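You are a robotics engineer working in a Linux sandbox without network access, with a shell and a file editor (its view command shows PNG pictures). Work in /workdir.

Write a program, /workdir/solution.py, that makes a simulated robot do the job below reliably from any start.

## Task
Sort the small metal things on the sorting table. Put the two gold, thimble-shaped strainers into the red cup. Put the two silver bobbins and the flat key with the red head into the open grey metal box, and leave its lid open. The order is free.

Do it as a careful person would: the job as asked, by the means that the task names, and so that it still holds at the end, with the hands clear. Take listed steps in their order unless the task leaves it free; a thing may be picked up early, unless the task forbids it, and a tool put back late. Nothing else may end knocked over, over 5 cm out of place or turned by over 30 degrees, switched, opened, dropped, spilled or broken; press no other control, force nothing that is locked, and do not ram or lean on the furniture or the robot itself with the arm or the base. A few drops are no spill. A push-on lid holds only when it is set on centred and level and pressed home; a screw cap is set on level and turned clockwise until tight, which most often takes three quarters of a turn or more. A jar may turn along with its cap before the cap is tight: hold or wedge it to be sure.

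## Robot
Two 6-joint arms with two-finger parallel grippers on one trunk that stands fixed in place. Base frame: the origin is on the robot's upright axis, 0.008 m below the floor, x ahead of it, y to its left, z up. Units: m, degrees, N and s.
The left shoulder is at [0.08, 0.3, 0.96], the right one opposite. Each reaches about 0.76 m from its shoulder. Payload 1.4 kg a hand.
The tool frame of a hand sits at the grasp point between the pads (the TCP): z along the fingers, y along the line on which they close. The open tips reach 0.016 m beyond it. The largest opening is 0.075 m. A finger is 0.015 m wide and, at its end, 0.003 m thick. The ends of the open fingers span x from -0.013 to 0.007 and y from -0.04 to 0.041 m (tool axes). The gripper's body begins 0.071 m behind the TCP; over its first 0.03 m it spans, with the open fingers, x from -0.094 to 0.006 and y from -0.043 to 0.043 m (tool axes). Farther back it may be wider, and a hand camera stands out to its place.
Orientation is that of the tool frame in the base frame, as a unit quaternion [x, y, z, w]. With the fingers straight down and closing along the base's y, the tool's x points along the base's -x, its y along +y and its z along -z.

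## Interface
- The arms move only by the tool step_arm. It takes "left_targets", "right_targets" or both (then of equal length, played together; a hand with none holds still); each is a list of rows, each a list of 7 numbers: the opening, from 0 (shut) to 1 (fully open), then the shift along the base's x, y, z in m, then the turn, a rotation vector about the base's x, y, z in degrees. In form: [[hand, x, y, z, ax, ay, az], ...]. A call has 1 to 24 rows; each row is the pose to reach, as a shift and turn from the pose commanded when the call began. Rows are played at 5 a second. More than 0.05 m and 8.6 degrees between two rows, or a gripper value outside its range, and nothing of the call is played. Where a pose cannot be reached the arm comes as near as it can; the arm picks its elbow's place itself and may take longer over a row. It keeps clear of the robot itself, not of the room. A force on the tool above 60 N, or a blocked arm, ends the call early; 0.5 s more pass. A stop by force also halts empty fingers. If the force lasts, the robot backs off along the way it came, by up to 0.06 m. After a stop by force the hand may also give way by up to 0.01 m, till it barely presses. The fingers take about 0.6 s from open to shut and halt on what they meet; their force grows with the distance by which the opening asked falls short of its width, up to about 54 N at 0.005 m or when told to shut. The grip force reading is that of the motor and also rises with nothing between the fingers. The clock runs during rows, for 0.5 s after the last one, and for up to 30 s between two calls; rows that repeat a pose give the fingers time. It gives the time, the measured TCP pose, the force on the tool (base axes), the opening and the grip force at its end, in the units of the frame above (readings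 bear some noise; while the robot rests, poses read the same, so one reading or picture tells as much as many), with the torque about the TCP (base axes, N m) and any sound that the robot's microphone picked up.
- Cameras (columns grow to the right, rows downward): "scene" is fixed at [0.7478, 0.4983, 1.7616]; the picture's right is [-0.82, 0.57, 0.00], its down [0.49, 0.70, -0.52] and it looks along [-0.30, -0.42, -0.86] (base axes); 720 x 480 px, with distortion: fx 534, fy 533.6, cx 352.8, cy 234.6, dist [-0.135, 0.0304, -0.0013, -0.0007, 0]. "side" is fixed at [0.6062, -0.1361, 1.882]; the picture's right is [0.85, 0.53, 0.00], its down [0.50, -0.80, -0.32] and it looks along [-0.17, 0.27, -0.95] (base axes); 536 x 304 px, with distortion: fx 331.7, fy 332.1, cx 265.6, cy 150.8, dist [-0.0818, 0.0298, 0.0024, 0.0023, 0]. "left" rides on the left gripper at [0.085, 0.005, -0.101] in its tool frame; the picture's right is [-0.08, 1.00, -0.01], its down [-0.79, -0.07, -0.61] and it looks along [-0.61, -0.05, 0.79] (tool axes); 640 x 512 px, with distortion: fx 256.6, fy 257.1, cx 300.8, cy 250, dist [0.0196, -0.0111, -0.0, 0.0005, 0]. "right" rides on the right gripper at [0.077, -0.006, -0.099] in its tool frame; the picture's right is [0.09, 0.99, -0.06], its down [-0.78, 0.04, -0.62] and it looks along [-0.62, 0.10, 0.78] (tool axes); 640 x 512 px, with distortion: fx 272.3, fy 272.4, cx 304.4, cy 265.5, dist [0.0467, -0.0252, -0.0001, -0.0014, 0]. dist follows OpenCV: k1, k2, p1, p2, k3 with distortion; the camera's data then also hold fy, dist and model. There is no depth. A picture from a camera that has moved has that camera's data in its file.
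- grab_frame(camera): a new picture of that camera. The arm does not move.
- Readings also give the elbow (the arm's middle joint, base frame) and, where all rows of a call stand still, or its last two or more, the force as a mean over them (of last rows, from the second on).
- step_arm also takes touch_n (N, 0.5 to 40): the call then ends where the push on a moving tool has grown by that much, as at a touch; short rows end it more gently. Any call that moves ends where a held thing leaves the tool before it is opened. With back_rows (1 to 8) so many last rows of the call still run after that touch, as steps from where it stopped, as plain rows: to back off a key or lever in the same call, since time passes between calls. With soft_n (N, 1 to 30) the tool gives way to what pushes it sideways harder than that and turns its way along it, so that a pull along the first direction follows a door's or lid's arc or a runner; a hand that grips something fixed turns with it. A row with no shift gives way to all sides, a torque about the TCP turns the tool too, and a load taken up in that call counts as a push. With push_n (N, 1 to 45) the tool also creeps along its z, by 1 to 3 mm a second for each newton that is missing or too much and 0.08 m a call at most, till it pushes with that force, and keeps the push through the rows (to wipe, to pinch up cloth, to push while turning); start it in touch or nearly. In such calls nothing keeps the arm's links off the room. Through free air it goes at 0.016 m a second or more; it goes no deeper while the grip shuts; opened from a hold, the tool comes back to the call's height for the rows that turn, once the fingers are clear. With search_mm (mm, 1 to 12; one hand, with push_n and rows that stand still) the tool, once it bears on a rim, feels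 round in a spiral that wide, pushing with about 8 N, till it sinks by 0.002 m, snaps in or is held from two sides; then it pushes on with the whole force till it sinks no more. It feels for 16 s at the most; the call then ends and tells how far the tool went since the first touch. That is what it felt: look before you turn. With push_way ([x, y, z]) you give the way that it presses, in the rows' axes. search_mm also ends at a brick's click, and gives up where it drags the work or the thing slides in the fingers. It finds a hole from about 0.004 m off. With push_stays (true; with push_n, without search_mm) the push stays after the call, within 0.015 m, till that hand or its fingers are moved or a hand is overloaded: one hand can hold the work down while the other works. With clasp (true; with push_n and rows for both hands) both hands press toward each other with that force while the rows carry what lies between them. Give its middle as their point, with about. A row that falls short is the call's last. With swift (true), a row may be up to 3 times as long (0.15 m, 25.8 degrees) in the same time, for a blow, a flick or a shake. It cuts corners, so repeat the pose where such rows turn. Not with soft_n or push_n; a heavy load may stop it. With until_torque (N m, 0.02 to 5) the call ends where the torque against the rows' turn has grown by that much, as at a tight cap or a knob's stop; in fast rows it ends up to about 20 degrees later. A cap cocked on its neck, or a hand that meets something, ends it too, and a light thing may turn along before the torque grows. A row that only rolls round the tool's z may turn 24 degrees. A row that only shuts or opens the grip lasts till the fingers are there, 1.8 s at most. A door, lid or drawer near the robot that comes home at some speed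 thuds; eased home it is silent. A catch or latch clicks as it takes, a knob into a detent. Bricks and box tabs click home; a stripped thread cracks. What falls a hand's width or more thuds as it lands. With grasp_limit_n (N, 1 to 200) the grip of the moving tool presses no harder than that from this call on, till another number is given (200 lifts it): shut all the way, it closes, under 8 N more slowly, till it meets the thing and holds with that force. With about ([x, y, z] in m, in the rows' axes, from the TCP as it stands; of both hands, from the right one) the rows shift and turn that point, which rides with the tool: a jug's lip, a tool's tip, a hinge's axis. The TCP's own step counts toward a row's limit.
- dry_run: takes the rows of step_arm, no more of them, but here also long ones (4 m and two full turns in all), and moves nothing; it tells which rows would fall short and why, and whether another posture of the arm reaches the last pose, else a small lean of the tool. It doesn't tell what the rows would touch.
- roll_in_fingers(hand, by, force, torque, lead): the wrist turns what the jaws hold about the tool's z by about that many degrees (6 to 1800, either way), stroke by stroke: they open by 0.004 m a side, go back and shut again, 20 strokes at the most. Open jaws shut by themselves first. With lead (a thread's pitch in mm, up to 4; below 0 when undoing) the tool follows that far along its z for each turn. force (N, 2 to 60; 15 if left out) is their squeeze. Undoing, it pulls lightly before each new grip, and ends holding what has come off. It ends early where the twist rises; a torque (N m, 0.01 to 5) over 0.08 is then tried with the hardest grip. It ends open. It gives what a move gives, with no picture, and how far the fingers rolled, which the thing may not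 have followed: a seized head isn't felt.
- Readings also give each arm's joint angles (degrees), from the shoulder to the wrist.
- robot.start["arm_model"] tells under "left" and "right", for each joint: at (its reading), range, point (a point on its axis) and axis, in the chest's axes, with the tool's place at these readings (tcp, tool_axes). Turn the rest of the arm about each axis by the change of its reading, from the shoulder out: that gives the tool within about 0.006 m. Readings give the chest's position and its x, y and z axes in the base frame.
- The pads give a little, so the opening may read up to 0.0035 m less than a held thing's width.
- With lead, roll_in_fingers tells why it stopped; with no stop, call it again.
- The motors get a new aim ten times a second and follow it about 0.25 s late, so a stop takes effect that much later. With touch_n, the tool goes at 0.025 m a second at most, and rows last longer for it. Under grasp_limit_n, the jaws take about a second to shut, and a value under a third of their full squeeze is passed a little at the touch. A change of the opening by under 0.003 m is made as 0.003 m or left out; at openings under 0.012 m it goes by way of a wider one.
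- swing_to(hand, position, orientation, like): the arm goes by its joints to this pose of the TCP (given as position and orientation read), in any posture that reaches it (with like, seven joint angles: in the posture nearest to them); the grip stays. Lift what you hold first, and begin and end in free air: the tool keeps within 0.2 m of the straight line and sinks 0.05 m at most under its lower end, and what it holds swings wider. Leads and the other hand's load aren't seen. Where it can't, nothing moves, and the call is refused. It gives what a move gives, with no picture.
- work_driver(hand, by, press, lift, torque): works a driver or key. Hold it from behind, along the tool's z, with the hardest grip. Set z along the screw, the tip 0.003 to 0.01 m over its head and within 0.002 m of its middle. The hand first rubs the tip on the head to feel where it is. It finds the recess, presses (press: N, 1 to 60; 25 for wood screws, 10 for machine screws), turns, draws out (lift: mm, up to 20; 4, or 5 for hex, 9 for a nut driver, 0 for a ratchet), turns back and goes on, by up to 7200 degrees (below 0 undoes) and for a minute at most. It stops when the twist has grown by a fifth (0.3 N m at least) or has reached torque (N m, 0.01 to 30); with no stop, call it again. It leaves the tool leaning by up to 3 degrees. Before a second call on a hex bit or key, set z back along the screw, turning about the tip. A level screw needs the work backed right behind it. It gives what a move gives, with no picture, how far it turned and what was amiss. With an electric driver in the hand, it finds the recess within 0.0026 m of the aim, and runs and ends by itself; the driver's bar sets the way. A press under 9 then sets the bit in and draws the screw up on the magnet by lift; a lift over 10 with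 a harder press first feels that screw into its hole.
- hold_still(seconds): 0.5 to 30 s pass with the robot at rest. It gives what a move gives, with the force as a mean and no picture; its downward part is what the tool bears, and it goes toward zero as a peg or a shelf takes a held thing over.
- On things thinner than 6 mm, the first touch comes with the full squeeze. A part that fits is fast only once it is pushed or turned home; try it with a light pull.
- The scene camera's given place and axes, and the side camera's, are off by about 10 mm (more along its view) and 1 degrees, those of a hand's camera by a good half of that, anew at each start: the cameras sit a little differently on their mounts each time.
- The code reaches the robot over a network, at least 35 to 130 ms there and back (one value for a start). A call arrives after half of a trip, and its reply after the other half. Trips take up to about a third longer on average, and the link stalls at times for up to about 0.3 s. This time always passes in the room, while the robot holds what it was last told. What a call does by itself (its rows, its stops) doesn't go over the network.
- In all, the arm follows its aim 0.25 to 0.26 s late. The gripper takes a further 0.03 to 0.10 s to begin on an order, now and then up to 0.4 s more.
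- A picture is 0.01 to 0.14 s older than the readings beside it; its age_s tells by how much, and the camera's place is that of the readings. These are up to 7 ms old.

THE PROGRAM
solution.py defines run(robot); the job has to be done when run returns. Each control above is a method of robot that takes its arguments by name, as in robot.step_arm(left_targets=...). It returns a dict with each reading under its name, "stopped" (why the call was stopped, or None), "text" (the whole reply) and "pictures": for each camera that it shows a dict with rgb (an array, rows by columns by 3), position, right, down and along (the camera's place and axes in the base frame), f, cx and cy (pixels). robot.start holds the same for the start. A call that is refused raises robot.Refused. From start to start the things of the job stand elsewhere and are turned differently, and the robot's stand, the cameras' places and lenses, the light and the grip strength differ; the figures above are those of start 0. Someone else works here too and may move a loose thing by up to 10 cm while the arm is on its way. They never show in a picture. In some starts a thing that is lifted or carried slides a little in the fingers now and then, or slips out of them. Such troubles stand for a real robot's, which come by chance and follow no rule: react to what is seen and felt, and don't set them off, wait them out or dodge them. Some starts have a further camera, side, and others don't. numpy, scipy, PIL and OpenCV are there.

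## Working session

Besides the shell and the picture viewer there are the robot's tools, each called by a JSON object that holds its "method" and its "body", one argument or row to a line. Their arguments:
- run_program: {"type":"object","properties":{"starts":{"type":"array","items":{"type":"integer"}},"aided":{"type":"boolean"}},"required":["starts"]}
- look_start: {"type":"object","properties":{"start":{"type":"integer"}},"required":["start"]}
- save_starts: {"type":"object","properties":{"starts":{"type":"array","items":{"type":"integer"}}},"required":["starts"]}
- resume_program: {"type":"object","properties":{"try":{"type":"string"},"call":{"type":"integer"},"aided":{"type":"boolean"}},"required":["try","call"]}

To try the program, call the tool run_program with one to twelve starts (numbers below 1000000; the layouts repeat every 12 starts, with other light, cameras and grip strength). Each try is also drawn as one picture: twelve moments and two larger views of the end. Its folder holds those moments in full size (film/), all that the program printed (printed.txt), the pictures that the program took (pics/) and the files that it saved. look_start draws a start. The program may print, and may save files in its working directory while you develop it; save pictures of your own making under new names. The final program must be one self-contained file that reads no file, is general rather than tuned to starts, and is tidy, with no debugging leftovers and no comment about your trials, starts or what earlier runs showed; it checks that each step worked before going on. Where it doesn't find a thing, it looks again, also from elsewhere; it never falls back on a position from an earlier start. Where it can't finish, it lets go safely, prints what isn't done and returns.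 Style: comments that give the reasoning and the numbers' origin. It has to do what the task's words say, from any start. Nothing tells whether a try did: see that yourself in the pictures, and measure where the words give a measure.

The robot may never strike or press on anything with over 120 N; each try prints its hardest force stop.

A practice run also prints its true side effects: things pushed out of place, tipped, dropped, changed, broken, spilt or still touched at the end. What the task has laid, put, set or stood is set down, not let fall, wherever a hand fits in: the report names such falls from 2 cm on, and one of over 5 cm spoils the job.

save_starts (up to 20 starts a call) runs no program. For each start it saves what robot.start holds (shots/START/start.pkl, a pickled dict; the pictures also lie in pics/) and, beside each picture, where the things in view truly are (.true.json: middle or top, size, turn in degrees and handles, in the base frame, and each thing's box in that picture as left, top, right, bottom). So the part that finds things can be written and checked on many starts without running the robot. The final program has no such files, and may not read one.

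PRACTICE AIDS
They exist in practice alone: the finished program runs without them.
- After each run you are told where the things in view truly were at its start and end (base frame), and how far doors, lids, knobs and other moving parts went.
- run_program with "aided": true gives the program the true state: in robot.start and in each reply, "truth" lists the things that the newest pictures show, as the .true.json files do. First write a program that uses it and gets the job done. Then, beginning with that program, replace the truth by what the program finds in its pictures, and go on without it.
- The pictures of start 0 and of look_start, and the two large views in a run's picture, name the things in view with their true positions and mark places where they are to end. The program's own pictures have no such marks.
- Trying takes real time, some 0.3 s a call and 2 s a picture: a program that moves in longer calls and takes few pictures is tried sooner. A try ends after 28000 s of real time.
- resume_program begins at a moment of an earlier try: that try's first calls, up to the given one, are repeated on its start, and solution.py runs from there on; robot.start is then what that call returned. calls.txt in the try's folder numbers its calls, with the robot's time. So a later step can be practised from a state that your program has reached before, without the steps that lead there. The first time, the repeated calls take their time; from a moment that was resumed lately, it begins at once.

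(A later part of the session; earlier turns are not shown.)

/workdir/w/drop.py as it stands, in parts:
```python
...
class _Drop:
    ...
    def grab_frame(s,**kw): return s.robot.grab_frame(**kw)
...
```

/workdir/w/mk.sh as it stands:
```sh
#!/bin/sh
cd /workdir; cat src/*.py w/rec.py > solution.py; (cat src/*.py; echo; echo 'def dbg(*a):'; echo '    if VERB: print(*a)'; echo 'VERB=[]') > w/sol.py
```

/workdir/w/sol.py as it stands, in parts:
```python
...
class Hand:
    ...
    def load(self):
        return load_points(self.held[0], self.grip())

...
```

{"method": "run_program", "body": {
  "starts": [504,505,506,507,508,509,510,511,512,513,514,515]
}}

```text
start 504: the program ran to its end; ended at 310 s after 170 calls; force stops 0; side effects: none; picture: runs/028_start504/film.png
truly, at the start (base frame, m): inlet strainer middle [0.537, -0.001, 0.892], turned -53.0 degrees; coin cup middle [0.675, 0.017, 0.893], turned 60.0 degrees; inlet strainer middle [0.489, -0.16, 0.888], turned -150.0 degrees; bobbin middle [0.511, 0.119, 0.878], turned -85.0 degrees; cash box middle [0.561, 0.344, 0.894], turned -88.0 degrees; bobbin middle [0.449, 0.374, 0.874], turned 17.0 degrees; coin drawer key middle [0.423, 0.219, 0.871], turned -168.0 degrees; amenity tray middle [0.522, 0.06, 0.875], turned -81.0 degrees; cash box lid middle [0.69, 0.349, 1.001], turned to 105.0 degrees (shut 0.0, open 105.0); table napkin middle [0.465, 0.712, 0.886], its own corners [[0.482, 0.802, 0.868], [0.547, 0.669, 0.905], [0.467, 0.58, 0.87], [0.42, 0.737, 0.868]], 35% lying open; ticket printer print key middle [0.746, 0.341, 0.916], slid to -0.0 (shut 0.0, open 0.003)
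truly, at the end (base frame, m): inlet strainer middle [0.685, -0.003, 0.892], turned -35.0 degrees; coin cup middle [0.677, 0.014, 0.893], turned 60.0 degrees; inlet strainer middle [0.678, 0.032, 0.892], turned -125.0 degrees; bobbin middle [0.516, 0.412, 0.878], turned -59.0 degrees; cash box middle [0.561, 0.344, 0.894], turned -88.0 degrees; bobbin middle [0.56, 0.309, 0.878], turned 21.0 degrees; coin drawer key middle [0.549, 0.377, 0.875], turned -175.0 degrees; table napkin middle [0.465, 0.712, 0.886], its own corners [[0.482, 0.802, 0.868], [0.547, 0.669, 0.905], [0.467, 0.58, 0.87], [0.42, 0.737, 0.868]], 35% lying open; cash box lid middle [0.69, 0.349, 1.001], turned to 105.0 degrees (shut 0.0, open 105.0); amenity tray middle [0.522, 0.062, 0.875], turned -82.0 degrees
truly, parts that move: cash box lid turns from 0 (shut) to 105 (open) degrees: 105 at the start, 105 to 105 on the way, 105 at the end; ticket printer print key slides from 0 (shut) to 3 (open) mm: -0 at the start, -0 to -0 on the way, -0 at the end; ticket printer lid turns from 0 (shut) to 100 (open) degrees: -0 at the start, -0 to -0 on the way, -0 at the end; laundry scale tare button slides from 0 (shut) to 2 (open) mm: -0 at the start, -0 to -0 on the way, -0 at the end

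start 505: the program ran to its end; ended at 295 s after 167 calls; force stops 0; side effects: none; picture: runs/028_start505/film.png
truly, at the start (base frame, m): inlet strainer middle [0.441, -0.082, 0.88], turned -14.0 degrees; coin cup middle [0.628, -0.021, 0.881], turned 83.0 degrees; inlet strainer middle [0.576, -0.198, 0.876], turned 70.0 degrees; bobbin middle [0.479, 0.022, 0.866], turned 168.0 degrees; cash box middle [0.576, 0.232, 0.88], turned -95.0 degrees; bobbin middle [0.44, 0.375, 0.862], turned -34.0 degrees; coin drawer key middle [0.424, 0.153, 0.859], turned 26.0 degrees; amenity tray middle [0.481, -0.046, 0.863], turned -108.0 degrees; cash box lid middle [0.697, 0.221, 0.981], turned to 105.0 degrees (shut 0.0, open 105.0); table napkin middle [0.521, 0.615, 0.874], its own corners [[0.549, 0.702, 0.856], [0.596, 0.562, 0.893], [0.505, 0.485, 0.858], [0.479, 0.646, 0.856]], 35% lying open; laundry scale tare button middle [0.761, -0.131, 0.92], slid to -0.0 (shut 0.0, open 0.002); ticket printer middle [0.798, 0.207, 0.911], turned -95.0 degrees; wool scarf middle [0.693, 0.633, 0.893], its own corners [[0.703, 0.439, 0.882], [0.805, 0.376, 0.879], [0.635, 0.793, 0.895], [0.577, 0.874, 0.857]], 20% lying open
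truly, at the end (base frame, m): inlet strainer middle [0.611, -0.031, 0.883], turned -23.0 degrees; coin cup middle [0.628, -0.021, 0.881], turned 83.0 degrees; inlet strainer middle [0.646, -0.027, 0.88], turned 61.0 degrees; bobbin middle [0.53, 0.17, 0.866], turned -141.0 degrees; cash box middle [0.576, 0.232, 0.88], turned -95.0 degrees; bobbin middle [0.561, 0.268, 0.866], turned -53.0 degrees; coin drawer key middle [0.588, 0.2, 0.862], turned -8.0 degrees; table napkin middle [0.521, 0.615, 0.874], its own corners [[0.549, 0.702, 0.856], [0.596, 0.562, 0.893], [0.505, 0.485, 0.858], [0.479, 0.646, 0.856]], 35% lying open; amenity tray middle [0.487, -0.044, 0.863], turned -109.0 degrees
truly, parts that move: cash box lid turns from 0 (shut) to 105 (open) degrees: 105 at the start, 105 to 105 on the way, 105 at the end; laundry scale tare button slides from 0 (shut) to 2 (open) mm: -0 at the start, -0 to -0 on the way, -0 at the end; ticket printer lid turns from 0 (shut) to 100 (open) degrees: -0 at the start, -0 to -0 on the way, -0 at the end; ticket printer print key slides from 0 (shut) to 3 (open) mm: -0 at the start, -0 to -0 on the way, -0 at the end

start 506: the program ran to its end; ended at 312 s after 173 calls; force stops 0; side effects: none; picture: runs/028_start506/film.png
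truly, at the start (base frame, m): inlet strainer middle [0.486, -0.031, 0.89], turned 70.0 degrees; coin cup middle [0.656, -0.001, 0.891], turned -126.0 degrees; inlet strainer middle [0.496, -0.15, 0.886], turned -145.0 degrees; bobbin middle [0.482, 0.033, 0.876], turned 29.0 degrees; cash box middle [0.568, 0.253, 0.892], turned -90.0 degrees; bobbin middle [0.441, 0.261, 0.872], turned 70.0 degrees; coin drawer key middle [0.442, 0.171, 0.869], turned -118.0 degrees; amenity tray middle [0.493, -0.01, 0.873], turned -85.0 degrees; cash box lid middle [0.698, 0.254, 1.0], turned to 105.0 degrees (shut 0.0, open 105.0); table napkin middle [0.485, 0.624, 0.884], its own corners [[0.505, 0.713, 0.866], [0.565, 0.578, 0.903], [0.482, 0.492, 0.868], [0.441, 0.651, 0.866]], 35% lying open; ticket printer print key middle [0.753, 0.244, 0.914], slid to -0.0 (shut 0.0, open 0.003); ticket printer middle [0.8, 0.244, 0.921], turned -90.0 degrees; laundry scale tare button middle [0.795, -0.137, 0.93], slid to -0.0 (shut 0.0, open 0.002); wool scarf middle [0.655, 0.658, 0.903], its own corners [[0.683, 0.466, 0.892], [0.791, 0.413, 0.89], [0.582, 0.811, 0.905], [0.517, 0.887, 0.867]], 20% lying open
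truly, at the end (base frame, m): inlet strainer middle [0.674, -0.009, 0.89], turned 24.0 degrees; coin cup middle [0.656, -0.001, 0.891], turned -126.0 degrees; inlet strainer middle [0.647, 0.008, 0.89], turned -129.0 degrees; bobbin middle [0.578, 0.183, 0.876], turned 57.0 degrees; cash box middle [0.568, 0.253, 0.892], turned -90.0 degrees; bobbin middle [0.547, 0.219, 0.876], turned 70.0 degrees; coin drawer key middle [0.551, 0.292, 0.873], turned 175.0 degrees; table napkin middle [0.485, 0.624, 0.884], its own corners [[0.505, 0.713, 0.866], [0.565, 0.578, 0.903], [0.482, 0.492, 0.868], [0.441, 0.651, 0.866]], 35% lying open; cash box lid middle [0.698, 0.254, 1.0], turned to 105.0 degrees (shut 0.0, open 105.0)
truly, parts that move: cash box lid turns from 0 (shut) to 105 (open) degrees: 105 at the start, 105 to 105 on the way, 105 at the end; ticket printer print key slides from 0 (shut) to 3 (open) mm: -0 at the start, -0 to -0 on the way, -0 at the end; laundry scale tare button slides from 0 (shut) to 2 (open) mm: -0 at the start, -0 to -0 on the way, -0 at the end; ticket printer lid turns from 0 (shut) to 100 (open) degrees: -0 at the start, -0 to -0 on the way, -0 at the end

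start 507: the program ran to its end; ended at 386 s after 211 calls; force stops 0; side effects: none; picture: runs/028_start507/film.png
truly, at the start (base frame, m): inlet strainer middle [0.494, -0.063, 0.888], turned -114.0 degrees; coin cup middle [0.681, -0.1, 0.889], turned 79.0 degrees; inlet strainer middle [0.509, -0.249, 0.884], turned -50.0 degrees; bobbin middle [0.508, 0.016, 0.874], turned 59.0 degrees; cash box middle [0.61, 0.217, 0.892], turned -94.0 degrees; bobbin middle [0.494, 0.33, 0.87], turned -139.0 degrees; coin drawer key middle [0.469, 0.234, 0.867], turned 91.0 degrees; amenity tray middle [0.52, -0.033, 0.871], turned -105.0 degrees; table napkin middle [0.556, 0.593, 0.882], its own corners [[0.583, 0.681, 0.864], [0.632, 0.541, 0.901], [0.543, 0.462, 0.866], [0.514, 0.623, 0.864]], 35% lying open; cash box lid middle [0.749, 0.207, 1.008], turned to 105.0 degrees (shut 0.0, open 105.0); ticket printer print key middle [0.794, 0.194, 0.912], slid to -0.0 (shut 0.0, open 0.003); laundry scale tare button middle [0.814, -0.213, 0.928], slid to -0.0 (shut 0.0, open 0.002)
truly, at the end (base frame, m): inlet strainer middle [0.671, -0.091, 0.888], turned -57.0 degrees; coin cup middle [0.681, -0.097, 0.889], turned 78.0 degrees; inlet strainer middle [0.658, -0.107, 0.913], turned -31.0 degrees; bobbin middle [0.567, 0.293, 0.875], turned 84.0 degrees; cash box middle [0.61, 0.217, 0.892], turned -94.0 degrees; bobbin middle [0.613, 0.252, 0.875], turned -152.0 degrees; coin drawer key middle [0.571, 0.174, 0.871], turned 172.0 degrees; table napkin middle [0.556, 0.593, 0.882], its own corners [[0.583, 0.681, 0.864], [0.632, 0.541, 0.901], [0.543, 0.462, 0.866], [0.514, 0.623, 0.864]], 35% lying open
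truly, parts that move: cash box lid turns from 0 (shut) to 105 (open) degrees: 105 at the start, 105 to 105 on the way, 105 at the end; ticket printer print key slides from 0 (shut) to 3 (open) mm: -0 at the start, -0 to -0 on the way, -0 at the end; laundry scale tare button slides from 0 (shut) to 2 (open) mm: -0 at the start, -0 to -0 on the way, -0 at the end; ticket printer lid turns from 0 (shut) to 100 (open) degrees: -0 at the start, -0 to -0 on the way, -0 at the end
Looking again, as the cup has been moved.

start 508: the program ran to its end; ended at 314 s after 175 calls; force stops 0; side effects: none; picture: runs/028_start508/film.png
truly, at the start (base frame, m): inlet strainer middle [0.541, -0.106, 0.877], turned -156.0 degrees; coin cup middle [0.683, -0.158, 0.878], turned -63.0 degrees; inlet strainer middle [0.453, -0.268, 0.873], turned -9.0 degrees; bobbin middle [0.53, 0.012, 0.863], turned -57.0 degrees; cash box middle [0.605, 0.207, 0.881], turned -93.0 degrees; bobbin middle [0.458, 0.27, 0.859], turned -84.0 degrees; coin drawer key middle [0.474, 0.218, 0.856], turned 14.0 degrees; amenity tray middle [0.536, -0.053, 0.86], turned -80.0 degrees; table napkin middle [0.546, 0.582, 0.871], its own corners [[0.572, 0.67, 0.854], [0.623, 0.531, 0.89], [0.535, 0.451, 0.855], [0.504, 0.611, 0.854]], 35% lying open; cash box lid middle [0.744, 0.198, 0.996], turned to 105.0 degrees (shut 0.0, open 105.0); ticket printer print key middle [0.789, 0.186, 0.901], slid to -0.0 (shut 0.0, open 0.003); wool scarf middle [0.718, 0.606, 0.89], its own corners [[0.734, 0.412, 0.879], [0.838, 0.352, 0.877], [0.655, 0.763, 0.893], [0.595, 0.843, 0.854]], 20% lying open; laundry scale tare button middle [0.831, -0.231, 0.917], slid to -0.0 (shut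 0.0, open 0.002)
truly, at the end (base frame, m): inlet strainer middle [0.671, -0.176, 0.87], turned -138.0 degrees; coin cup middle [0.683, -0.161, 0.878], turned -63.0 degrees; inlet strainer middle [0.7, -0.158, 0.87], turned -11.0 degrees; bobbin middle [0.619, 0.286, 0.864], turned -34.0 degrees; cash box middle [0.605, 0.207, 0.881], turned -93.0 degrees; bobbin middle [0.587, 0.247, 0.864], turned -89.0 degrees; coin drawer key middle [0.594, 0.175, 0.86], turned -10.0 degrees; table napkin middle [0.546, 0.582, 0.871], its own corners [[0.572, 0.67, 0.854], [0.623, 0.531, 0.89], [0.535, 0.451, 0.855], [0.504, 0.611, 0.854]], 35% lying open
truly, parts that move: cash box lid turns from 0 (shut) to 105 (open) degrees: 105 at the start, 105 to 105 on the way, 105 at the end; ticket printer print key slides from 0 (shut) to 3 (open) mm: -0 at the start, -0 to -0 on the way, -0 at the end; laundry scale tare button slides from 0 (shut) to 2 (open) mm: -0 at the start, -0 to -0 on the way, -0 at the end; ticket printer lid turns from 0 (shut) to 100 (open) degrees: -0 at the start, -0 to -0 on the way, -0 at the end

start 509: the program ran to its end; ended at 302 s after 166 calls; force stops 0; side effects: none; picture: runs/028_start509/film.png
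truly, at the start (base frame, m): inlet strainer middle [0.509, -0.062, 0.892], turned -82.0 degrees; coin cup middle [0.641, -0.098, 0.893], turned -80.0 degrees; inlet strainer middle [0.485, -0.304, 0.888], turned -18.0 degrees; bobbin middle [0.511, -0.003, 0.879], turned 177.0 degrees; cash box middle [0.566, 0.2, 0.893], turned -86.0 degrees; bobbin middle [0.398, 0.259, 0.875], turned -135.0 degrees; coin drawer key middle [0.428, 0.09, 0.871], turned -115.0 degrees; amenity tray middle [0.516, -0.063, 0.875], turned -94.0 degrees; table napkin middle [0.444, 0.564, 0.886], its own corners [[0.457, 0.655, 0.869], [0.527, 0.524, 0.905], [0.45, 0.433, 0.87], [0.398, 0.588, 0.869]], 35% lying open; cash box lid middle [0.686, 0.209, 0.992], turned to 105.0 degrees (shut 0.0, open 105.0); laundry scale tare button middle [0.796, -0.188, 0.932], slid to -0.0 (shut 0.0, open 0.002); wool scarf middle [0.611, 0.611, 0.905], its own corners [[0.653, 0.421, 0.894], [0.764, 0.376, 0.892], [0.526, 0.758, 0.908], [0.456, 0.829, 0.87]], 20% lying open; ticket printer print key middle [0.738, 0.205, 0.916], slid to -0.0 (shut 0.0, open 0.003)
truly, at the end (base frame, m): inlet strainer middle [0.647, -0.114, 0.892], turned -122.0 degrees; coin cup middle [0.641, -0.098, 0.893], turned -80.0 degrees; inlet strainer middle [0.645, -0.08, 0.892], turned 43.0 degrees; bobbin middle [0.578, 0.266, 0.878], turned -160.0 degrees; cash box middle [0.566, 0.2, 0.893], turned -86.0 degrees; bobbin middle [0.545, 0.231, 0.878], turned -141.0 degrees; coin drawer key middle [0.562, 0.157, 0.875], turned -11.0 degrees; table napkin middle [0.444, 0.564, 0.886], its own corners [[0.457, 0.655, 0.869], [0.527, 0.524, 0.905], [0.45, 0.433, 0.87], [0.398, 0.588, 0.869]], 35% lying open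; wool scarf middle [0.611, 0.611, 0.905], its own corners [[0.653, 0.421, 0.894], [0.764, 0.376, 0.892], [0.526, 0.758, 0.908], [0.456, 0.829, 0.87]], 20% lying open; amenity tray middle [0.516, -0.063, 0.875], turned -94.0 degrees
truly, parts that move: cash box lid turns from 0 (shut) to 105 (open) degrees: 105 at the start, 105 to 105 on the way, 105 at the end; laundry scale tare button slides from 0 (shut) to 2 (open) mm: -0 at the start, -0 to -0 on the way, -0 at the end; ticket printer print key slides from 0 (shut) to 3 (open) mm: -0 at the start, -0 to -0 on the way, -0 at the end; ticket printer lid turns from 0 (shut) to 100 (open) degrees: -0 at the start, -0 to -0 on the way, -0 at the end

start 510: the program ran to its end; ended at 370 s after 190 calls; force stops 0; side effects: none; picture: runs/028_start510/film.png
truly, at the start (base frame, m): inlet strainer middle [0.487, -0.031, 0.883], turned -88.0 degrees; coin cup middle [0.716, -0.117, 0.884], turned 22.0 degrees; inlet strainer middle [0.453, -0.243, 0.879], turned 42.0 degrees; bobbin middle [0.526, 0.003, 0.869], turned -127.0 degrees; cash box middle [0.605, 0.246, 0.885], turned -95.0 degrees; bobbin middle [0.457, 0.228, 0.865], turned 113.0 degrees; coin drawer key middle [0.468, 0.135, 0.862], turned 54.0 degrees; amenity tray middle [0.508, -0.035, 0.866], turned -102.0 degrees; cash box lid middle [0.733, 0.234, 0.992], turned to 105.0 degrees (shut 0.0, open 105.0); table napkin middle [0.559, 0.624, 0.877], its own corners [[0.588, 0.71, 0.859], [0.634, 0.57, 0.896], [0.544, 0.493, 0.861], [0.518, 0.654, 0.859]], 35% lying open; ticket printer print key middle [0.788, 0.219, 0.907], slid to -0.0 (shut 0.0, open 0.003); laundry scale tare button middle [0.818, -0.183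, 0.923], slid to -0.0 (shut 0.0, open 0.002)
truly, at the end (base frame, m): inlet strainer middle [0.73, -0.126, 0.883], turned -142.0 degrees; coin cup middle [0.718, -0.116, 0.884], turned 21.0 degrees; inlet strainer middle [0.698, -0.12, 0.887], turned 42.0 degrees; bobbin middle [0.568, 0.181, 0.869], turned -93.0 degrees; cash box middle [0.605, 0.246, 0.885], turned -95.0 degrees; bobbin middle [0.603, 0.21, 0.869], turned 118.0 degrees; coin drawer key middle [0.602, 0.286, 0.866], turned -6.0 degrees; table napkin middle [0.559, 0.624, 0.877], its own corners [[0.588, 0.71, 0.859], [0.634, 0.57, 0.896], [0.544, 0.493, 0.861], [0.518, 0.654, 0.859]], 35% lying open
truly, parts that move: cash box lid turns from 0 (shut) to 105 (open) degrees: 105 at the start, 105 to 105 on the way, 105 at the end; ticket printer print key slides from 0 (shut) to 3 (open) mm: -0 at the start, -0 to -0 on the way, -0 at the end; laundry scale tare button slides from 0 (shut) to 2 (open) mm: -0 at the start, -0 to -0 on the way, -0 at the end; ticket printer lid turns from 0 (shut) to 100 (open) degrees: -0 at the start, -0 to -0 on the way, -0 at the end
Looking again, as something near it has been moved.

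start 511: the program ran to its end; ended at 408 s after 206 calls; force stops 0; side effects: none; picture: runs/028_start511/film.png
truly, at the start (base frame, m): inlet strainer middle [0.519, 0.06, 0.893], turned -145.0 degrees; coin cup middle [0.677, 0.113, 0.894], turned 109.0 degrees; inlet strainer middle [0.522, -0.134, 0.889], turned -106.0 degrees; bobbin middle [0.493, 0.146, 0.879], turned 14.0 degrees; cash box middle [0.543, 0.353, 0.896], turned -88.0 degrees; bobbin middle [0.396, 0.483, 0.875], turned 118.0 degrees; coin drawer key middle [0.406, 0.241, 0.872], turned 152.0 degrees; amenity tray middle [0.501, 0.088, 0.876], turned -98.0 degrees; cash box lid middle [0.675, 0.358, 1.005], turned to 105.0 degrees (shut 0.0, open 105.0); table napkin middle [0.446, 0.721, 0.887], its own corners [[0.463, 0.81, 0.869], [0.528, 0.677, 0.906], [0.448, 0.589, 0.871], [0.401, 0.745, 0.869]], 35% lying open
truly, at the end (base frame, m): inlet strainer middle [0.692, 0.092, 0.893], turned -127.0 degrees; coin cup middle [0.686, 0.11, 0.894], turned 113.0 degrees; inlet strainer middle [0.676, 0.122, 0.893], turned -126.0 degrees; bobbin middle [0.497, 0.422, 0.879], turned 41.0 degrees; cash box middle [0.542, 0.353, 0.896], turned -88.0 degrees; bobbin middle [0.544, 0.391, 0.879], turned 96.0 degrees; coin drawer key middle [0.528, 0.316, 0.876], turned -174.0 degrees; table napkin middle [0.446, 0.721, 0.887], its own corners [[0.463, 0.81, 0.869], [0.528, 0.677, 0.906], [0.448, 0.589, 0.871], [0.401, 0.745, 0.869]], 35% lying open; cash box lid middle [0.675, 0.358, 1.005], turned to 105.0 degrees (shut 0.0, open 105.0); amenity tray middle [0.502, 0.094, 0.876], turned -99.0 degrees
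truly, parts that move: cash box lid turns from 0 (shut) to 105 (open) degrees: 105 at the start, 105 to 105 on the way, 105 at the end; ticket printer lid turns from 0 (shut) to 100 (open) degrees: -0 at the start, -0 to -0 on the way, -0 at the end; laundry scale tare button slides from 0 (shut) to 2 (open) mm: -0 at the start, -0 to -0 on the way, -0 at the end; ticket printer print key slides from 0 (shut) to 3 (open) mm: -0 at the start, -0 to -0 on the way, -0 at the end
Looking again, as the strainer is no longer where it was.

start 512: the program ran to its end; ended at 307 s after 172 calls; force stops 0; side effects: none; picture: runs/028_start512/film.png
truly, at the start (base frame, m): inlet strainer middle [0.493, -0.035, 0.885], turned -141.0 degrees; coin cup middle [0.683, 0.017, 0.886], turned -22.0 degrees; inlet strainer middle [0.425, -0.198, 0.881], turned -143.0 degrees; bobbin middle [0.456, 0.071, 0.871], turned 43.0 degrees; cash box middle [0.564, 0.278, 0.889], turned -91.0 degrees; bobbin middle [0.45, 0.403, 0.867], turned 101.0 degrees; coin drawer key middle [0.423, 0.231, 0.864], turned -120.0 degrees; amenity tray middle [0.48, 0.023, 0.868], turned -89.0 degrees; cash box lid middle [0.704, 0.277, 1.005], turned to 105.0 degrees (shut 0.0, open 105.0); ticket printer print key middle [0.751, 0.276, 0.909], slid to -0.0 (shut 0.0, open 0.003); table napkin middle [0.489, 0.66, 0.879], its own corners [[0.511, 0.749, 0.861], [0.568, 0.613, 0.898], [0.484, 0.529, 0.863], [0.446, 0.687, 0.861]], 35% lying open; ticket printer middle [0.799, 0.276, 0.916], turned -91.0 degrees; laundry scale tare button middle [0.785, -0.092, 0.925], slid to -0.0 (shut 0.0, open 0.002)
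truly, at the end (base frame, m): inlet strainer middle [0.7, 0.02, 0.885], turned -149.0 degrees; coin cup middle [0.681, 0.018, 0.886], turned -24.0 degrees; inlet strainer middle [0.667, 0.013, 0.885], turned -132.0 degrees; bobbin middle [0.519, 0.199, 0.872], turned 72.0 degrees; cash box middle [0.564, 0.278, 0.889], turned -91.0 degrees; bobbin middle [0.542, 0.315, 0.872], turned 104.0 degrees; coin drawer key middle [0.549, 0.242, 0.868], turned 177.0 degrees; table napkin middle [0.489, 0.66, 0.879], its own corners [[0.511, 0.749, 0.861], [0.568, 0.613, 0.898], [0.484, 0.529, 0.863], [0.446, 0.687, 0.861]], 35% lying open; cash box lid middle [0.704, 0.277, 1.005], turned to 105.0 degrees (shut 0.0, open 105.0)
truly, parts that move: cash box lid turns from 0 (shut) to 105 (open) degrees: 105 at the start, 105 to 105 on the way, 105 at the end; ticket printer print key slides from 0 (shut) to 3 (open) mm: -0 at the start, -0 to -0 on the way, -0 at the end; laundry scale tare button slides from 0 (shut) to 2 (open) mm: -0 at the start, -0 to -0 on the way, -0 at the end; ticket printer lid turns from 0 (shut) to 100 (open) degrees: -0 at the start, -0 to -0 on the way, -0 at the end

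start 513: the program ran to its end; ended at 349 s after 189 calls; force stops 0; side effects: none; picture: runs/028_start513/film.png
truly, at the start (base frame, m): inlet strainer middle [0.552, -0.074, 0.875], turned 48.0 degrees; coin cup middle [0.647, -0.168, 0.876], turned 158.0 degrees; inlet strainer middle [0.429, -0.205, 0.871], turned -108.0 degrees; bobbin middle [0.544, -0.02, 0.862], turned -121.0 degrees; cash box middle [0.62, 0.193, 0.877], turned -97.0 degrees; bobbin middle [0.503, 0.26, 0.858], turned 20.0 degrees; coin drawer key middle [0.457, 0.184, 0.854], turned 117.0 degrees; amenity tray middle [0.529, -0.042, 0.858], turned -107.0 degrees; table napkin middle [0.575, 0.582, 0.869], its own corners [[0.606, 0.668, 0.852], [0.649, 0.527, 0.888], [0.557, 0.452, 0.853], [0.535, 0.614, 0.852]], 35% lying open; laundry scale tare button middle [0.77, -0.223, 0.915], slid to -0.0 (shut 0.0, open 0.002); cash box lid middle [0.746, 0.179, 0.982], turned to 105.0 degrees (shut 0.0, open 105.0)
truly, at the end (base frame, m): inlet strainer middle [0.655, -0.178, 0.875], turned -9.0 degrees; coin cup middle [0.644, -0.166, 0.876], turned 158.0 degrees; inlet strainer middle [0.626, -0.162, 0.875], turned -131.0 degrees; bobbin middle [0.585, 0.266, 0.861], turned -97.0 degrees; cash box middle [0.62, 0.193, 0.877], turned -97.0 degrees; bobbin middle [0.623, 0.227, 0.861], turned 1.0 degrees; coin drawer key middle [0.581, 0.164, 0.858], turned 170.0 degrees; table napkin middle [0.575, 0.582, 0.869], its own corners [[0.606, 0.668, 0.852], [0.649, 0.527, 0.888], [0.557, 0.452, 0.853], [0.535, 0.614, 0.852]], 35% lying open
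truly, parts that move: laundry scale tare button slides from 0 (shut) to 2 (open) mm: -0 at the start, -0 to -0 on the way, -0 at the end; cash box lid turns from 0 (shut) to 105 (open) degrees: 105 at the start, 105 to 105 on the way, 105 at the end; ticket printer lid turns from 0 (shut) to 100 (open) degrees: -0 at the start, -0 to -0 on the way, -0 at the end; ticket printer print key slides from 0 (shut) to 3 (open) mm: -0 at the start, -0 to -0 on the way, -0 at the end
Looking again, as the bobbin is no longer where it was.

start 514: the program ran to its end; ended at 379 s after 192 calls; force stops 0; side effects: none; picture: runs/028_start514/film.png
truly, at the start (base frame, m): inlet strainer middle [0.545, -0.082, 0.893], turned 47.0 degrees; coin cup middle [0.705, -0.039, 0.894], turned 161.0 degrees; inlet strainer middle [0.602, -0.285, 0.889], turned -122.0 degrees; bobbin middle [0.54, 0.03, 0.879], turned -128.0 degrees; cash box middle [0.637, 0.203, 0.893], turned -96.0 degrees; bobbin middle [0.497, 0.24, 0.875], turned -158.0 degrees; coin drawer key middle [0.483, 0.13, 0.872], turned -109.0 degrees; table napkin middle [0.588, 0.587, 0.887], its own corners [[0.619, 0.674, 0.869], [0.663, 0.533, 0.906], [0.571, 0.457, 0.871], [0.548, 0.618, 0.869]], 35% lying open; amenity tray middle [0.537, -0.041, 0.876], turned -89.0 degrees; cash box lid middle [0.758, 0.19, 0.994], turned to 105.0 degrees (shut 0.0, open 105.0)
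truly, at the end (base frame, m): inlet strainer middle [0.706, -0.018, 0.893], turned 80.0 degrees; coin cup middle [0.704, -0.038, 0.894], turned 161.0 degrees; inlet strainer middle [0.716, -0.05, 0.896], turned -153.0 degrees; bobbin middle [0.596, 0.146, 0.879], turned -57.0 degrees; cash box middle [0.637, 0.203, 0.893], turned -96.0 degrees; bobbin middle [0.636, 0.17, 0.879], turned -168.0 degrees; coin drawer key middle [0.632, 0.231, 0.875], turned -10.0 degrees; table napkin middle [0.588, 0.587, 0.887], its own corners [[0.619, 0.674, 0.869], [0.663, 0.533, 0.906], [0.571, 0.457, 0.871], [0.548, 0.618, 0.869]], 35% lying open
truly, parts that move: cash box lid turns from 0 (shut) to 105 (open) degrees: 105 at the start, 105 to 105 on the way, 105 at the end; laundry scale tare button slides from 0 (shut) to 2 (open) mm: -0 at the start, -0 to -0 on the way, -0 at the end; ticket printer lid turns from 0 (shut) to 100 (open) degrees: -0 at the start, -0 to -0 on the way, -0 at the end; ticket printer print key slides from 0 (shut) to 3 (open) mm: -0 at the start, -0 to -0 on the way, -0 at the end
Looking again, as the bobbin is no longer where it was.

start 515: the program ran to its end; ended at 343 s after 185 calls; force stops 0; side effects: none; picture: runs/028_start515/film.png
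truly, at the start (base frame, m): inlet strainer middle [0.596, -0.082, 0.886], turned 86.0 degrees; coin cup middle [0.749, -0.024, 0.888], turned 96.0 degrees; inlet strainer middle [0.704, -0.213, 0.882], turned 1.0 degrees; bobbin middle [0.594, -0.016, 0.873], turned 157.0 degrees; cash box middle [0.652, 0.21, 0.89], turned -93.0 degrees; bobbin middle [0.514, 0.231, 0.869], turned 68.0 degrees; coin drawer key middle [0.521, 0.167, 0.865], turned -56.0 degrees; amenity tray middle [0.584, -0.065, 0.869], turned -91.0 degrees; table napkin middle [0.589, 0.586, 0.881], its own corners [[0.614, 0.673, 0.863], [0.667, 0.535, 0.899], [0.579, 0.454, 0.864], [0.547, 0.614, 0.863]], 35% lying open; cash box lid middle [0.786, 0.204, 1.001], turned to 105.0 degrees (shut 0.0, open 105.0)
truly, at the end (base frame, m): inlet strainer middle [0.764, -0.015, 0.879], turned 115.0 degrees; coin cup middle [0.75, -0.021, 0.888], turned 96.0 degrees; inlet strainer middle [0.73, -0.027, 0.904], turned 13.0 degrees; bobbin middle [0.678, 0.28, 0.873], turned -159.0 degrees; cash box middle [0.652, 0.21, 0.89], turned -93.0 degrees; bobbin middle [0.633, 0.176, 0.873], turned 89.0 degrees; coin drawer key middle [0.645, 0.242, 0.87], turned -10.0 degrees; table napkin middle [0.589, 0.586, 0.881], its own corners [[0.614, 0.673, 0.863], [0.667, 0.535, 0.899], [0.579, 0.454, 0.864], [0.547, 0.614, 0.863]], 35% lying open
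truly, parts that move: cash box lid turns from 0 (shut) to 105 (open) degrees: 105 at the start, 105 to 105 on the way, 105 at the end; ticket printer print key slides from 0 (shut) to 3 (open) mm: -0 at the start, -0 to -0 on the way, -0 at the end; laundry scale tare button slides from 0 (shut) to 2 (open) mm: -0 at the start, -0 to -0 on the way, -0 at the end; ticket printer lid turns from 0 (shut) to 100 (open) degrees: -0 at the start, -0 to -0 on the way, -0 at the end
```

```bash
cd /workdir/w && ls ../runs/028_start507/film ../runs/028_start507/pics | grep png | tr '\n' ' '; echo; ls ../runs/028_start515/pics | grep png | tr '\n' ' '; cat > cupv.py <<'E'
import sys,glob,json,cv2,numpy as np
def crops(run,c,sel):
    out=[]
    for f in sorted(glob.glob(f'../runs/{run}/pics/*.png')):
        n=f.split('/')[-1][:-4]
        if not sel(int(n[:3])): continue
        p=json.load(open(f[:-3]+'json')); A=np.array([p['right'],p['down'],p['along']]); l=A@(np.array(c)-p['position'])
        if l[2]<.03: continue
        u=(p['cx']+p['f']*l[0]/l[2],p['cy']+p['f']*l[1]/l[2])
        if not(0<u[0]<640 and 0<u[1]<512) or l[2]>.36: continue
        r=int(p['f']*.085/l[2]); im=cv2.resize(cv2.getRectSubPix(cv2.imread(f),(2*r,2*r),u),(256,256),interpolation=cv2.INTER_CUBIC)[::-1,::-1].copy()
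        cv2.putText(im,n,(3,15),0,.5,(0,255,0),1); out.append(im)
    return out
if __name__=='__main__':
    o=crops(sys.argv[1],eval(sys.argv[2]),lambda n:n>70)
    o=o[:25]+[np.zeros((256,256,3),np.uint8)]*(-len(o[:25])%5)
    cv2.imwrite(sys.argv[3],np.vstack([np.hstack(o[k:k+5]) for k in range(0,len(o),5)]))
E
python cupv.py 028_start507 "[.681,-.097,.91]" c507.png; python cupv.py 028_start515 "[.75,-.021,.91]" c515.png
```

```text
00_0s.png 01_18s.png 02_41s.png 03_56s.png 04_76s.png 05_131s.png 06_156s.png 07_194s.png 08_231s.png 09_272s.png 10_343s.png 11_386s.png 000_left.png 000_right.png 000_scene.png 000_side.png 007_left.png 010_left.png 012_left.png 015_left.png 017_left.png 020_left.png 022_left.png 025_left.png 027_left.png 030_left.png 032_left.png 035_left.png 039_right.png 041_right.png 044_right.png 046_right.png 049_right.png 051_right.png 054_right.png 056_right.png 059_right.png 061_right.png 063_right.png 066_right.png 069_right.png 072_right.png 083_right.png 086_right.png 096_right.png 101_right.png 104_right.png 113_right.png 123_right.png 128_right.png 130_right.png 132_right.png 135_right.png 138_left.png 140_left.png 142_left.png 145_left.png 148_left.png 151_left.png 162_left.png 169_left.png 171_left.png 174_left.png 182_left.png 189_left.png 191_left.png 194_left.png 202_left.png 207_left.png 210_left.png 212_left.png 214_left.png 216_left.png 219_right.png 222_right.png 224_right.png 226_right.png 229_right.png 231_right.png 233_right.png 235_right.png 238_left.png 240_left.png 242_left.png 245_left.png 
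000_left.png 000_right.png 000_scene.png 000_side.png 007_left.png 010_left.png 012_left.png 015_left.png 017_left.png 020_left.png 022_left.png 025_left.png 027_left.png 030_left.png 032_left.png 035_left.png 038_right.png 041_right.png 044_right.png 046_right.png 049_right.png 051_right.png 054_right.png 056_right.png 059_right.png 061_right.png 063_right.png 066_right.png 069_right.png 072_right.png 082_right.png 092_right.png 096_right.png 099_right.png 108_right.png 117_right.png 122_left.png 125_left.png 132_left.png 138_left.png 140_left.png 145_left.png 154_left.png 159_left.png 161_left.png 165_left.png 172_left.png 178_left.png 182_left.png 184_left.png 186_left.png 188_left.png 191_right.png 194_right.png 196_right.png 198_right.png 201_right.png 203_right.png 205_right.png 207_right.png 211_left.png 213_left.png 215_left.png 217_left.png 
```

View /workdir/w/c507.png

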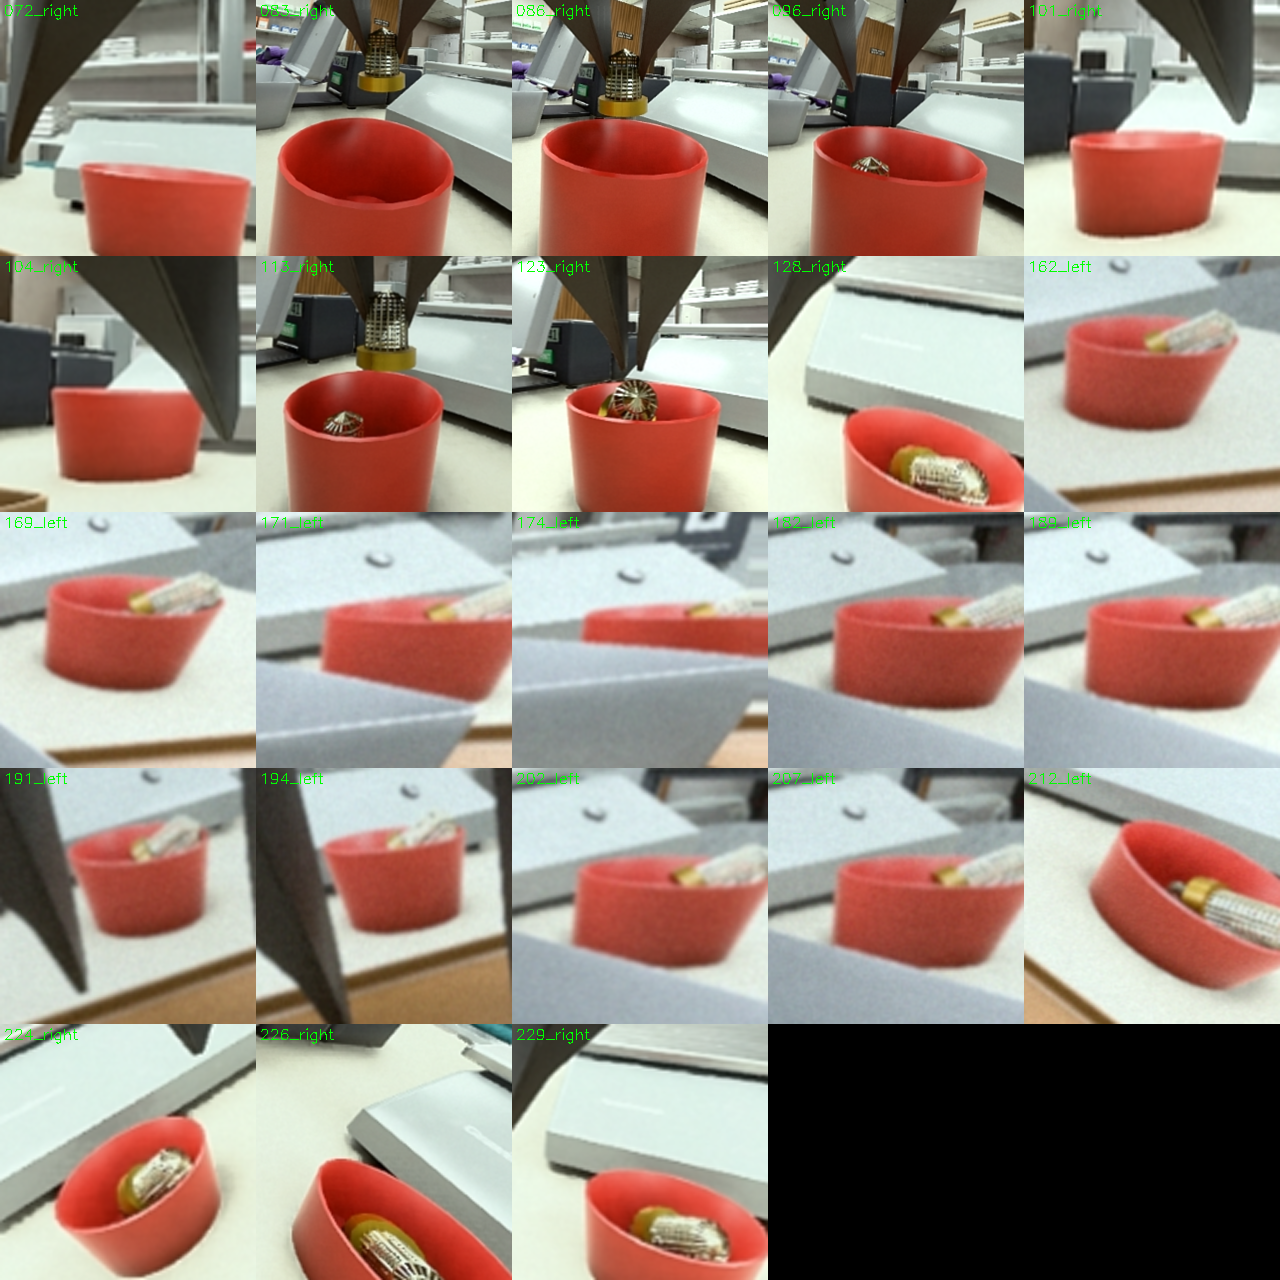

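View /workdir/w/c515.png

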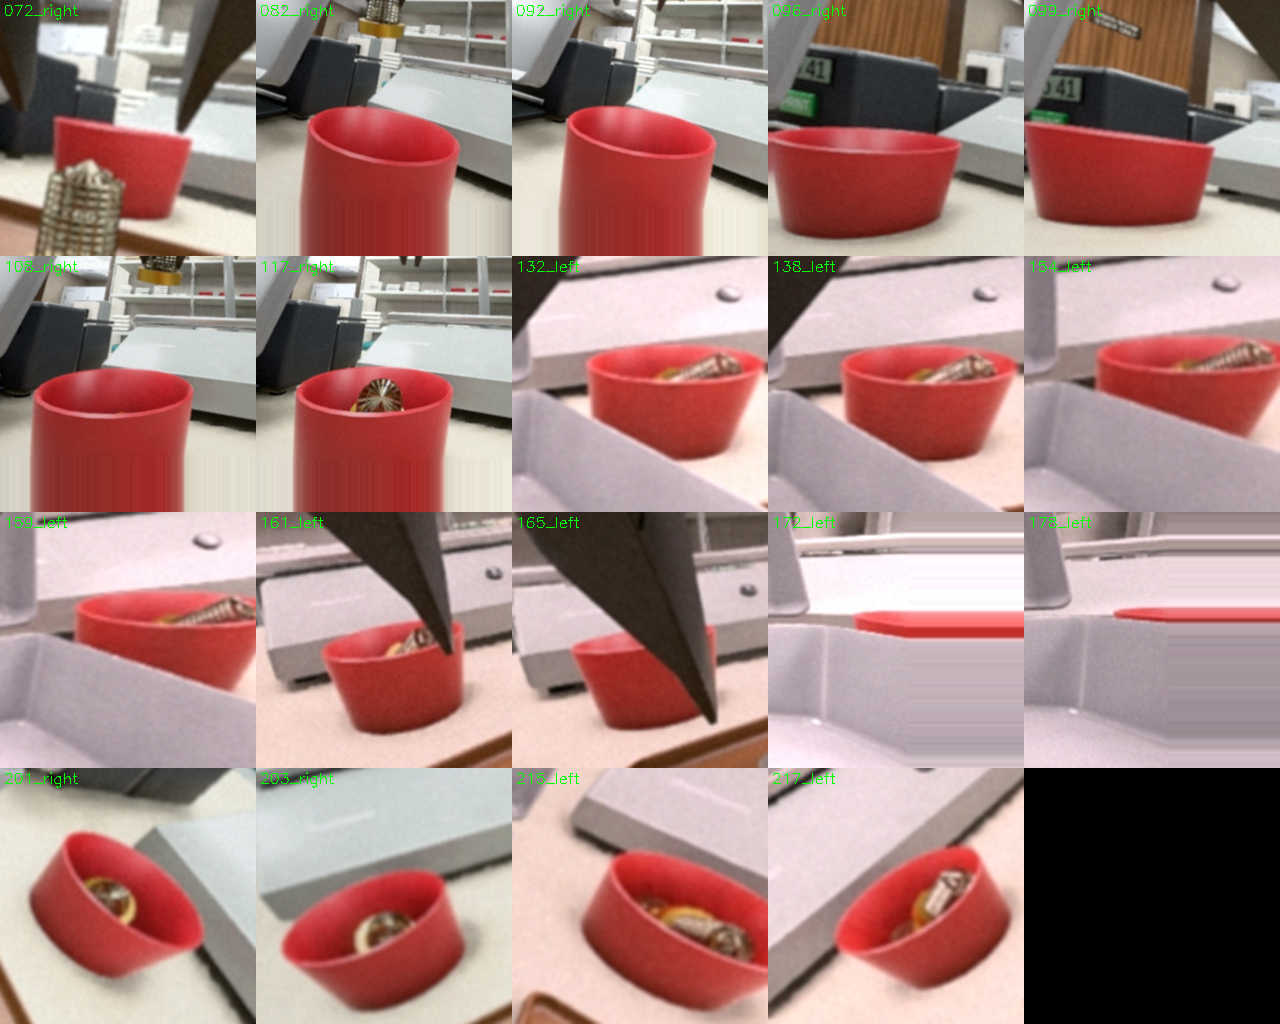

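```bash
cd /workdir && cmp solution.py w/final_v3.py && sh w/mk.sh && sed -n 88,112p runs/028_start507/calls.txt | tr '\n' ';' && cat w/drop.py | head -40
```

```text
88 158.5 s step_arm;89 161.2 s step_arm;90 163.8 s step_arm;91 167.4 s step_arm;92 167.4 s grab_frame;93 169.2 s step_arm;94 171.0 s step_arm;95 172.6 s step_arm;96 174.1 s step_arm;97 175.5 s step_arm;98 177.8 s step_arm;99 179.0 s step_arm;100 180.4 s step_arm;101 180.5 s grab_frame;102 182.0 s step_arm;103 183.5 s step_arm;104 185.8 s step_arm;105 185.9 s grab_frame;106 188.1 s step_arm;107 188.1 s grab_frame;108 190.7 s step_arm;109 190.8 s grab_frame;110 194.0 s step_arm;111 194.0 s grab_frame;112 195.8 s step_arm;

# ---- development: let things fall on purpose, to test the recovery
class _Drop:
    def __init__(s,robot):
        s.robot=robot; s.start=robot.start; s.Refused=robot.Refused; s.rng=np.random.default_rng(int(abs(robot.start['right_position'][0])*1e5)); s.due=None; s.left=4
    def grab_frame(s,**kw): return s.robot.grab_frame(**kw)
    def step_arm(s,**kw):
        key=[k for k in kw if k.endswith('targets')][0]; rows=kw[key]
        if 'grasp_limit_n' in kw:
            s.due=int(s.rng.choice([0,1,1])) if rows[0][0]==0 and s.left and s.rng.random()<.6 else None
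        elif s.due is not None:
            s.due-=1
            if s.due<0:
                i=min(int(s.rng.integers(2,len(rows))),19); s.due=None; s.left-=1; dbg('  !! DROP')
                s.robot.step_arm(**{key:rows[:i-1]+[[.6]+r[1:] for r in (rows[i-1],rows[i],rows[i],rows[i])]})
                return s.robot.step_arm(**{key:[[0]*7]*2})
        return s.robot.step_arm(**kw)
_run0=_run
def _run(r): _run0(_Drop(r))
```

{"method": "run_program", "body": {
  "starts": [507,515],
  "aided": true
}}

```text
start 507: the program ran to its end; ended at 351 s after 191 calls; force stops 0; side effects: none; picture: runs/029_start507/film.png
truly, at the start (base frame, m): inlet strainer middle [0.494, -0.063, 0.888], turned -114.0 degrees; coin cup middle [0.681, -0.1, 0.889], turned 79.0 degrees; inlet strainer middle [0.509, -0.249, 0.884], turned -50.0 degrees; bobbin middle [0.508, 0.016, 0.874], turned 59.0 degrees; cash box middle [0.61, 0.217, 0.892], turned -94.0 degrees; bobbin middle [0.494, 0.33, 0.87], turned -139.0 degrees; coin drawer key middle [0.469, 0.234, 0.867], turned 91.0 degrees; amenity tray middle [0.52, -0.033, 0.871], turned -105.0 degrees; table napkin middle [0.556, 0.593, 0.882], its own corners [[0.583, 0.681, 0.864], [0.632, 0.541, 0.901], [0.543, 0.462, 0.866], [0.514, 0.623, 0.864]], 35% lying open; cash box lid middle [0.749, 0.207, 1.008], turned to 105.0 degrees (shut 0.0, open 105.0); ticket printer print key middle [0.794, 0.194, 0.912], slid to -0.0 (shut 0.0, open 0.003); laundry scale tare button middle [0.814, -0.213, 0.928], slid to -0.0 (shut 0.0, open 0.002)
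truly, at the end (base frame, m): inlet strainer middle [0.678, -0.113, 0.888], turned -152.0 degrees; coin cup middle [0.681, -0.1, 0.889], turned 78.0 degrees; inlet strainer middle [0.688, -0.079, 0.891], turned -40.0 degrees; bobbin middle [0.625, 0.281, 0.875], turned 83.0 degrees; cash box middle [0.61, 0.217, 0.892], turned -94.0 degrees; bobbin middle [0.588, 0.253, 0.875], turned -152.0 degrees; coin drawer key middle [0.565, 0.171, 0.871], turned 171.0 degrees; table napkin middle [0.556, 0.593, 0.882], its own corners [[0.583, 0.681, 0.864], [0.632, 0.541, 0.901], [0.543, 0.462, 0.866], [0.514, 0.623, 0.864]], 35% lying open
truly, parts that move: cash box lid turns from 0 (shut) to 105 (open) degrees: 105 at the start, 105 to 105 on the way, 105 at the end; ticket printer print key slides from 0 (shut) to 3 (open) mm: -0 at the start, -0 to -0 on the way, -0 at the end; laundry scale tare button slides from 0 (shut) to 2 (open) mm: -0 at the start, -0 to -0 on the way, -0 at the end; ticket printer lid turns from 0 (shut) to 100 (open) degrees: -0 at the start, -0 to -0 on the way, -0 at the end
Looking again, as the strainer is no longer where it was.

start 515: the program ran to its end; ended at 346 s after 188 calls; force stops 0; side effects: none; picture: runs/029_start515/film.png
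truly, at the start (base frame, m): inlet strainer middle [0.596, -0.082, 0.886], turned 86.0 degrees; coin cup middle [0.749, -0.024, 0.888], turned 96.0 degrees; inlet strainer middle [0.704, -0.213, 0.882], turned 1.0 degrees; bobbin middle [0.594, -0.016, 0.873], turned 157.0 degrees; cash box middle [0.652, 0.21, 0.89], turned -93.0 degrees; bobbin middle [0.514, 0.231, 0.869], turned 68.0 degrees; coin drawer key middle [0.521, 0.167, 0.865], turned -56.0 degrees; amenity tray middle [0.584, -0.065, 0.869], turned -91.0 degrees; table napkin middle [0.589, 0.586, 0.881], its own corners [[0.614, 0.673, 0.863], [0.667, 0.535, 0.899], [0.579, 0.454, 0.864], [0.547, 0.614, 0.863]], 35% lying open; cash box lid middle [0.786, 0.204, 1.001], turned to 105.0 degrees (shut 0.0, open 105.0)
truly, at the end (base frame, m): inlet strainer middle [0.734, -0.009, 0.886], turned 90.0 degrees; coin cup middle [0.748, -0.023, 0.888], turned 96.0 degrees; inlet strainer middle [0.743, -0.039, 0.886], turned 13.0 degrees; bobbin middle [0.667, 0.138, 0.873], turned -173.0 degrees; cash box middle [0.652, 0.21, 0.89], turned -93.0 degrees; bobbin middle [0.63, 0.175, 0.873], turned 89.0 degrees; coin drawer key middle [0.646, 0.242, 0.87], turned -10.0 degrees; table napkin middle [0.589, 0.586, 0.881], its own corners [[0.614, 0.673, 0.863], [0.667, 0.535, 0.899], [0.579, 0.454, 0.864], [0.547, 0.614, 0.863]], 35% lying open
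truly, parts that move: cash box lid turns from 0 (shut) to 105 (open) degrees: 105 at the start, 105 to 105 on the way, 105 at the end; ticket printer print key slides from 0 (shut) to 3 (open) mm: -0 at the start, -0 to -0 on the way, -0 at the end; laundry scale tare button slides from 0 (shut) to 2 (open) mm: -0 at the start, -0 to -0 on the way, -0 at the end; ticket printer lid turns from 0 (shut) to 100 (open) degrees: -0 at the start, -0 to -0 on the way, -0 at the end
Looking again, as the bobbin is no longer where it was.
```

```bash
cd /workdir && cat > solution.py <<'E'
def run(robot):
    r=robot.hold_still(seconds=.5)
    print(r['right_position'],r['right_orientation'],r['right_finger_gap'])
    for c in('right','scene'): r=robot.grab_frame(camera=c)
    for t in r['truth']:
        if t['name'] in('coin cup','inlet strainer'): print({k:v for k,v in t.items() if k in('name','centre','size','tilt')})
E
```

```text
(no output)
```

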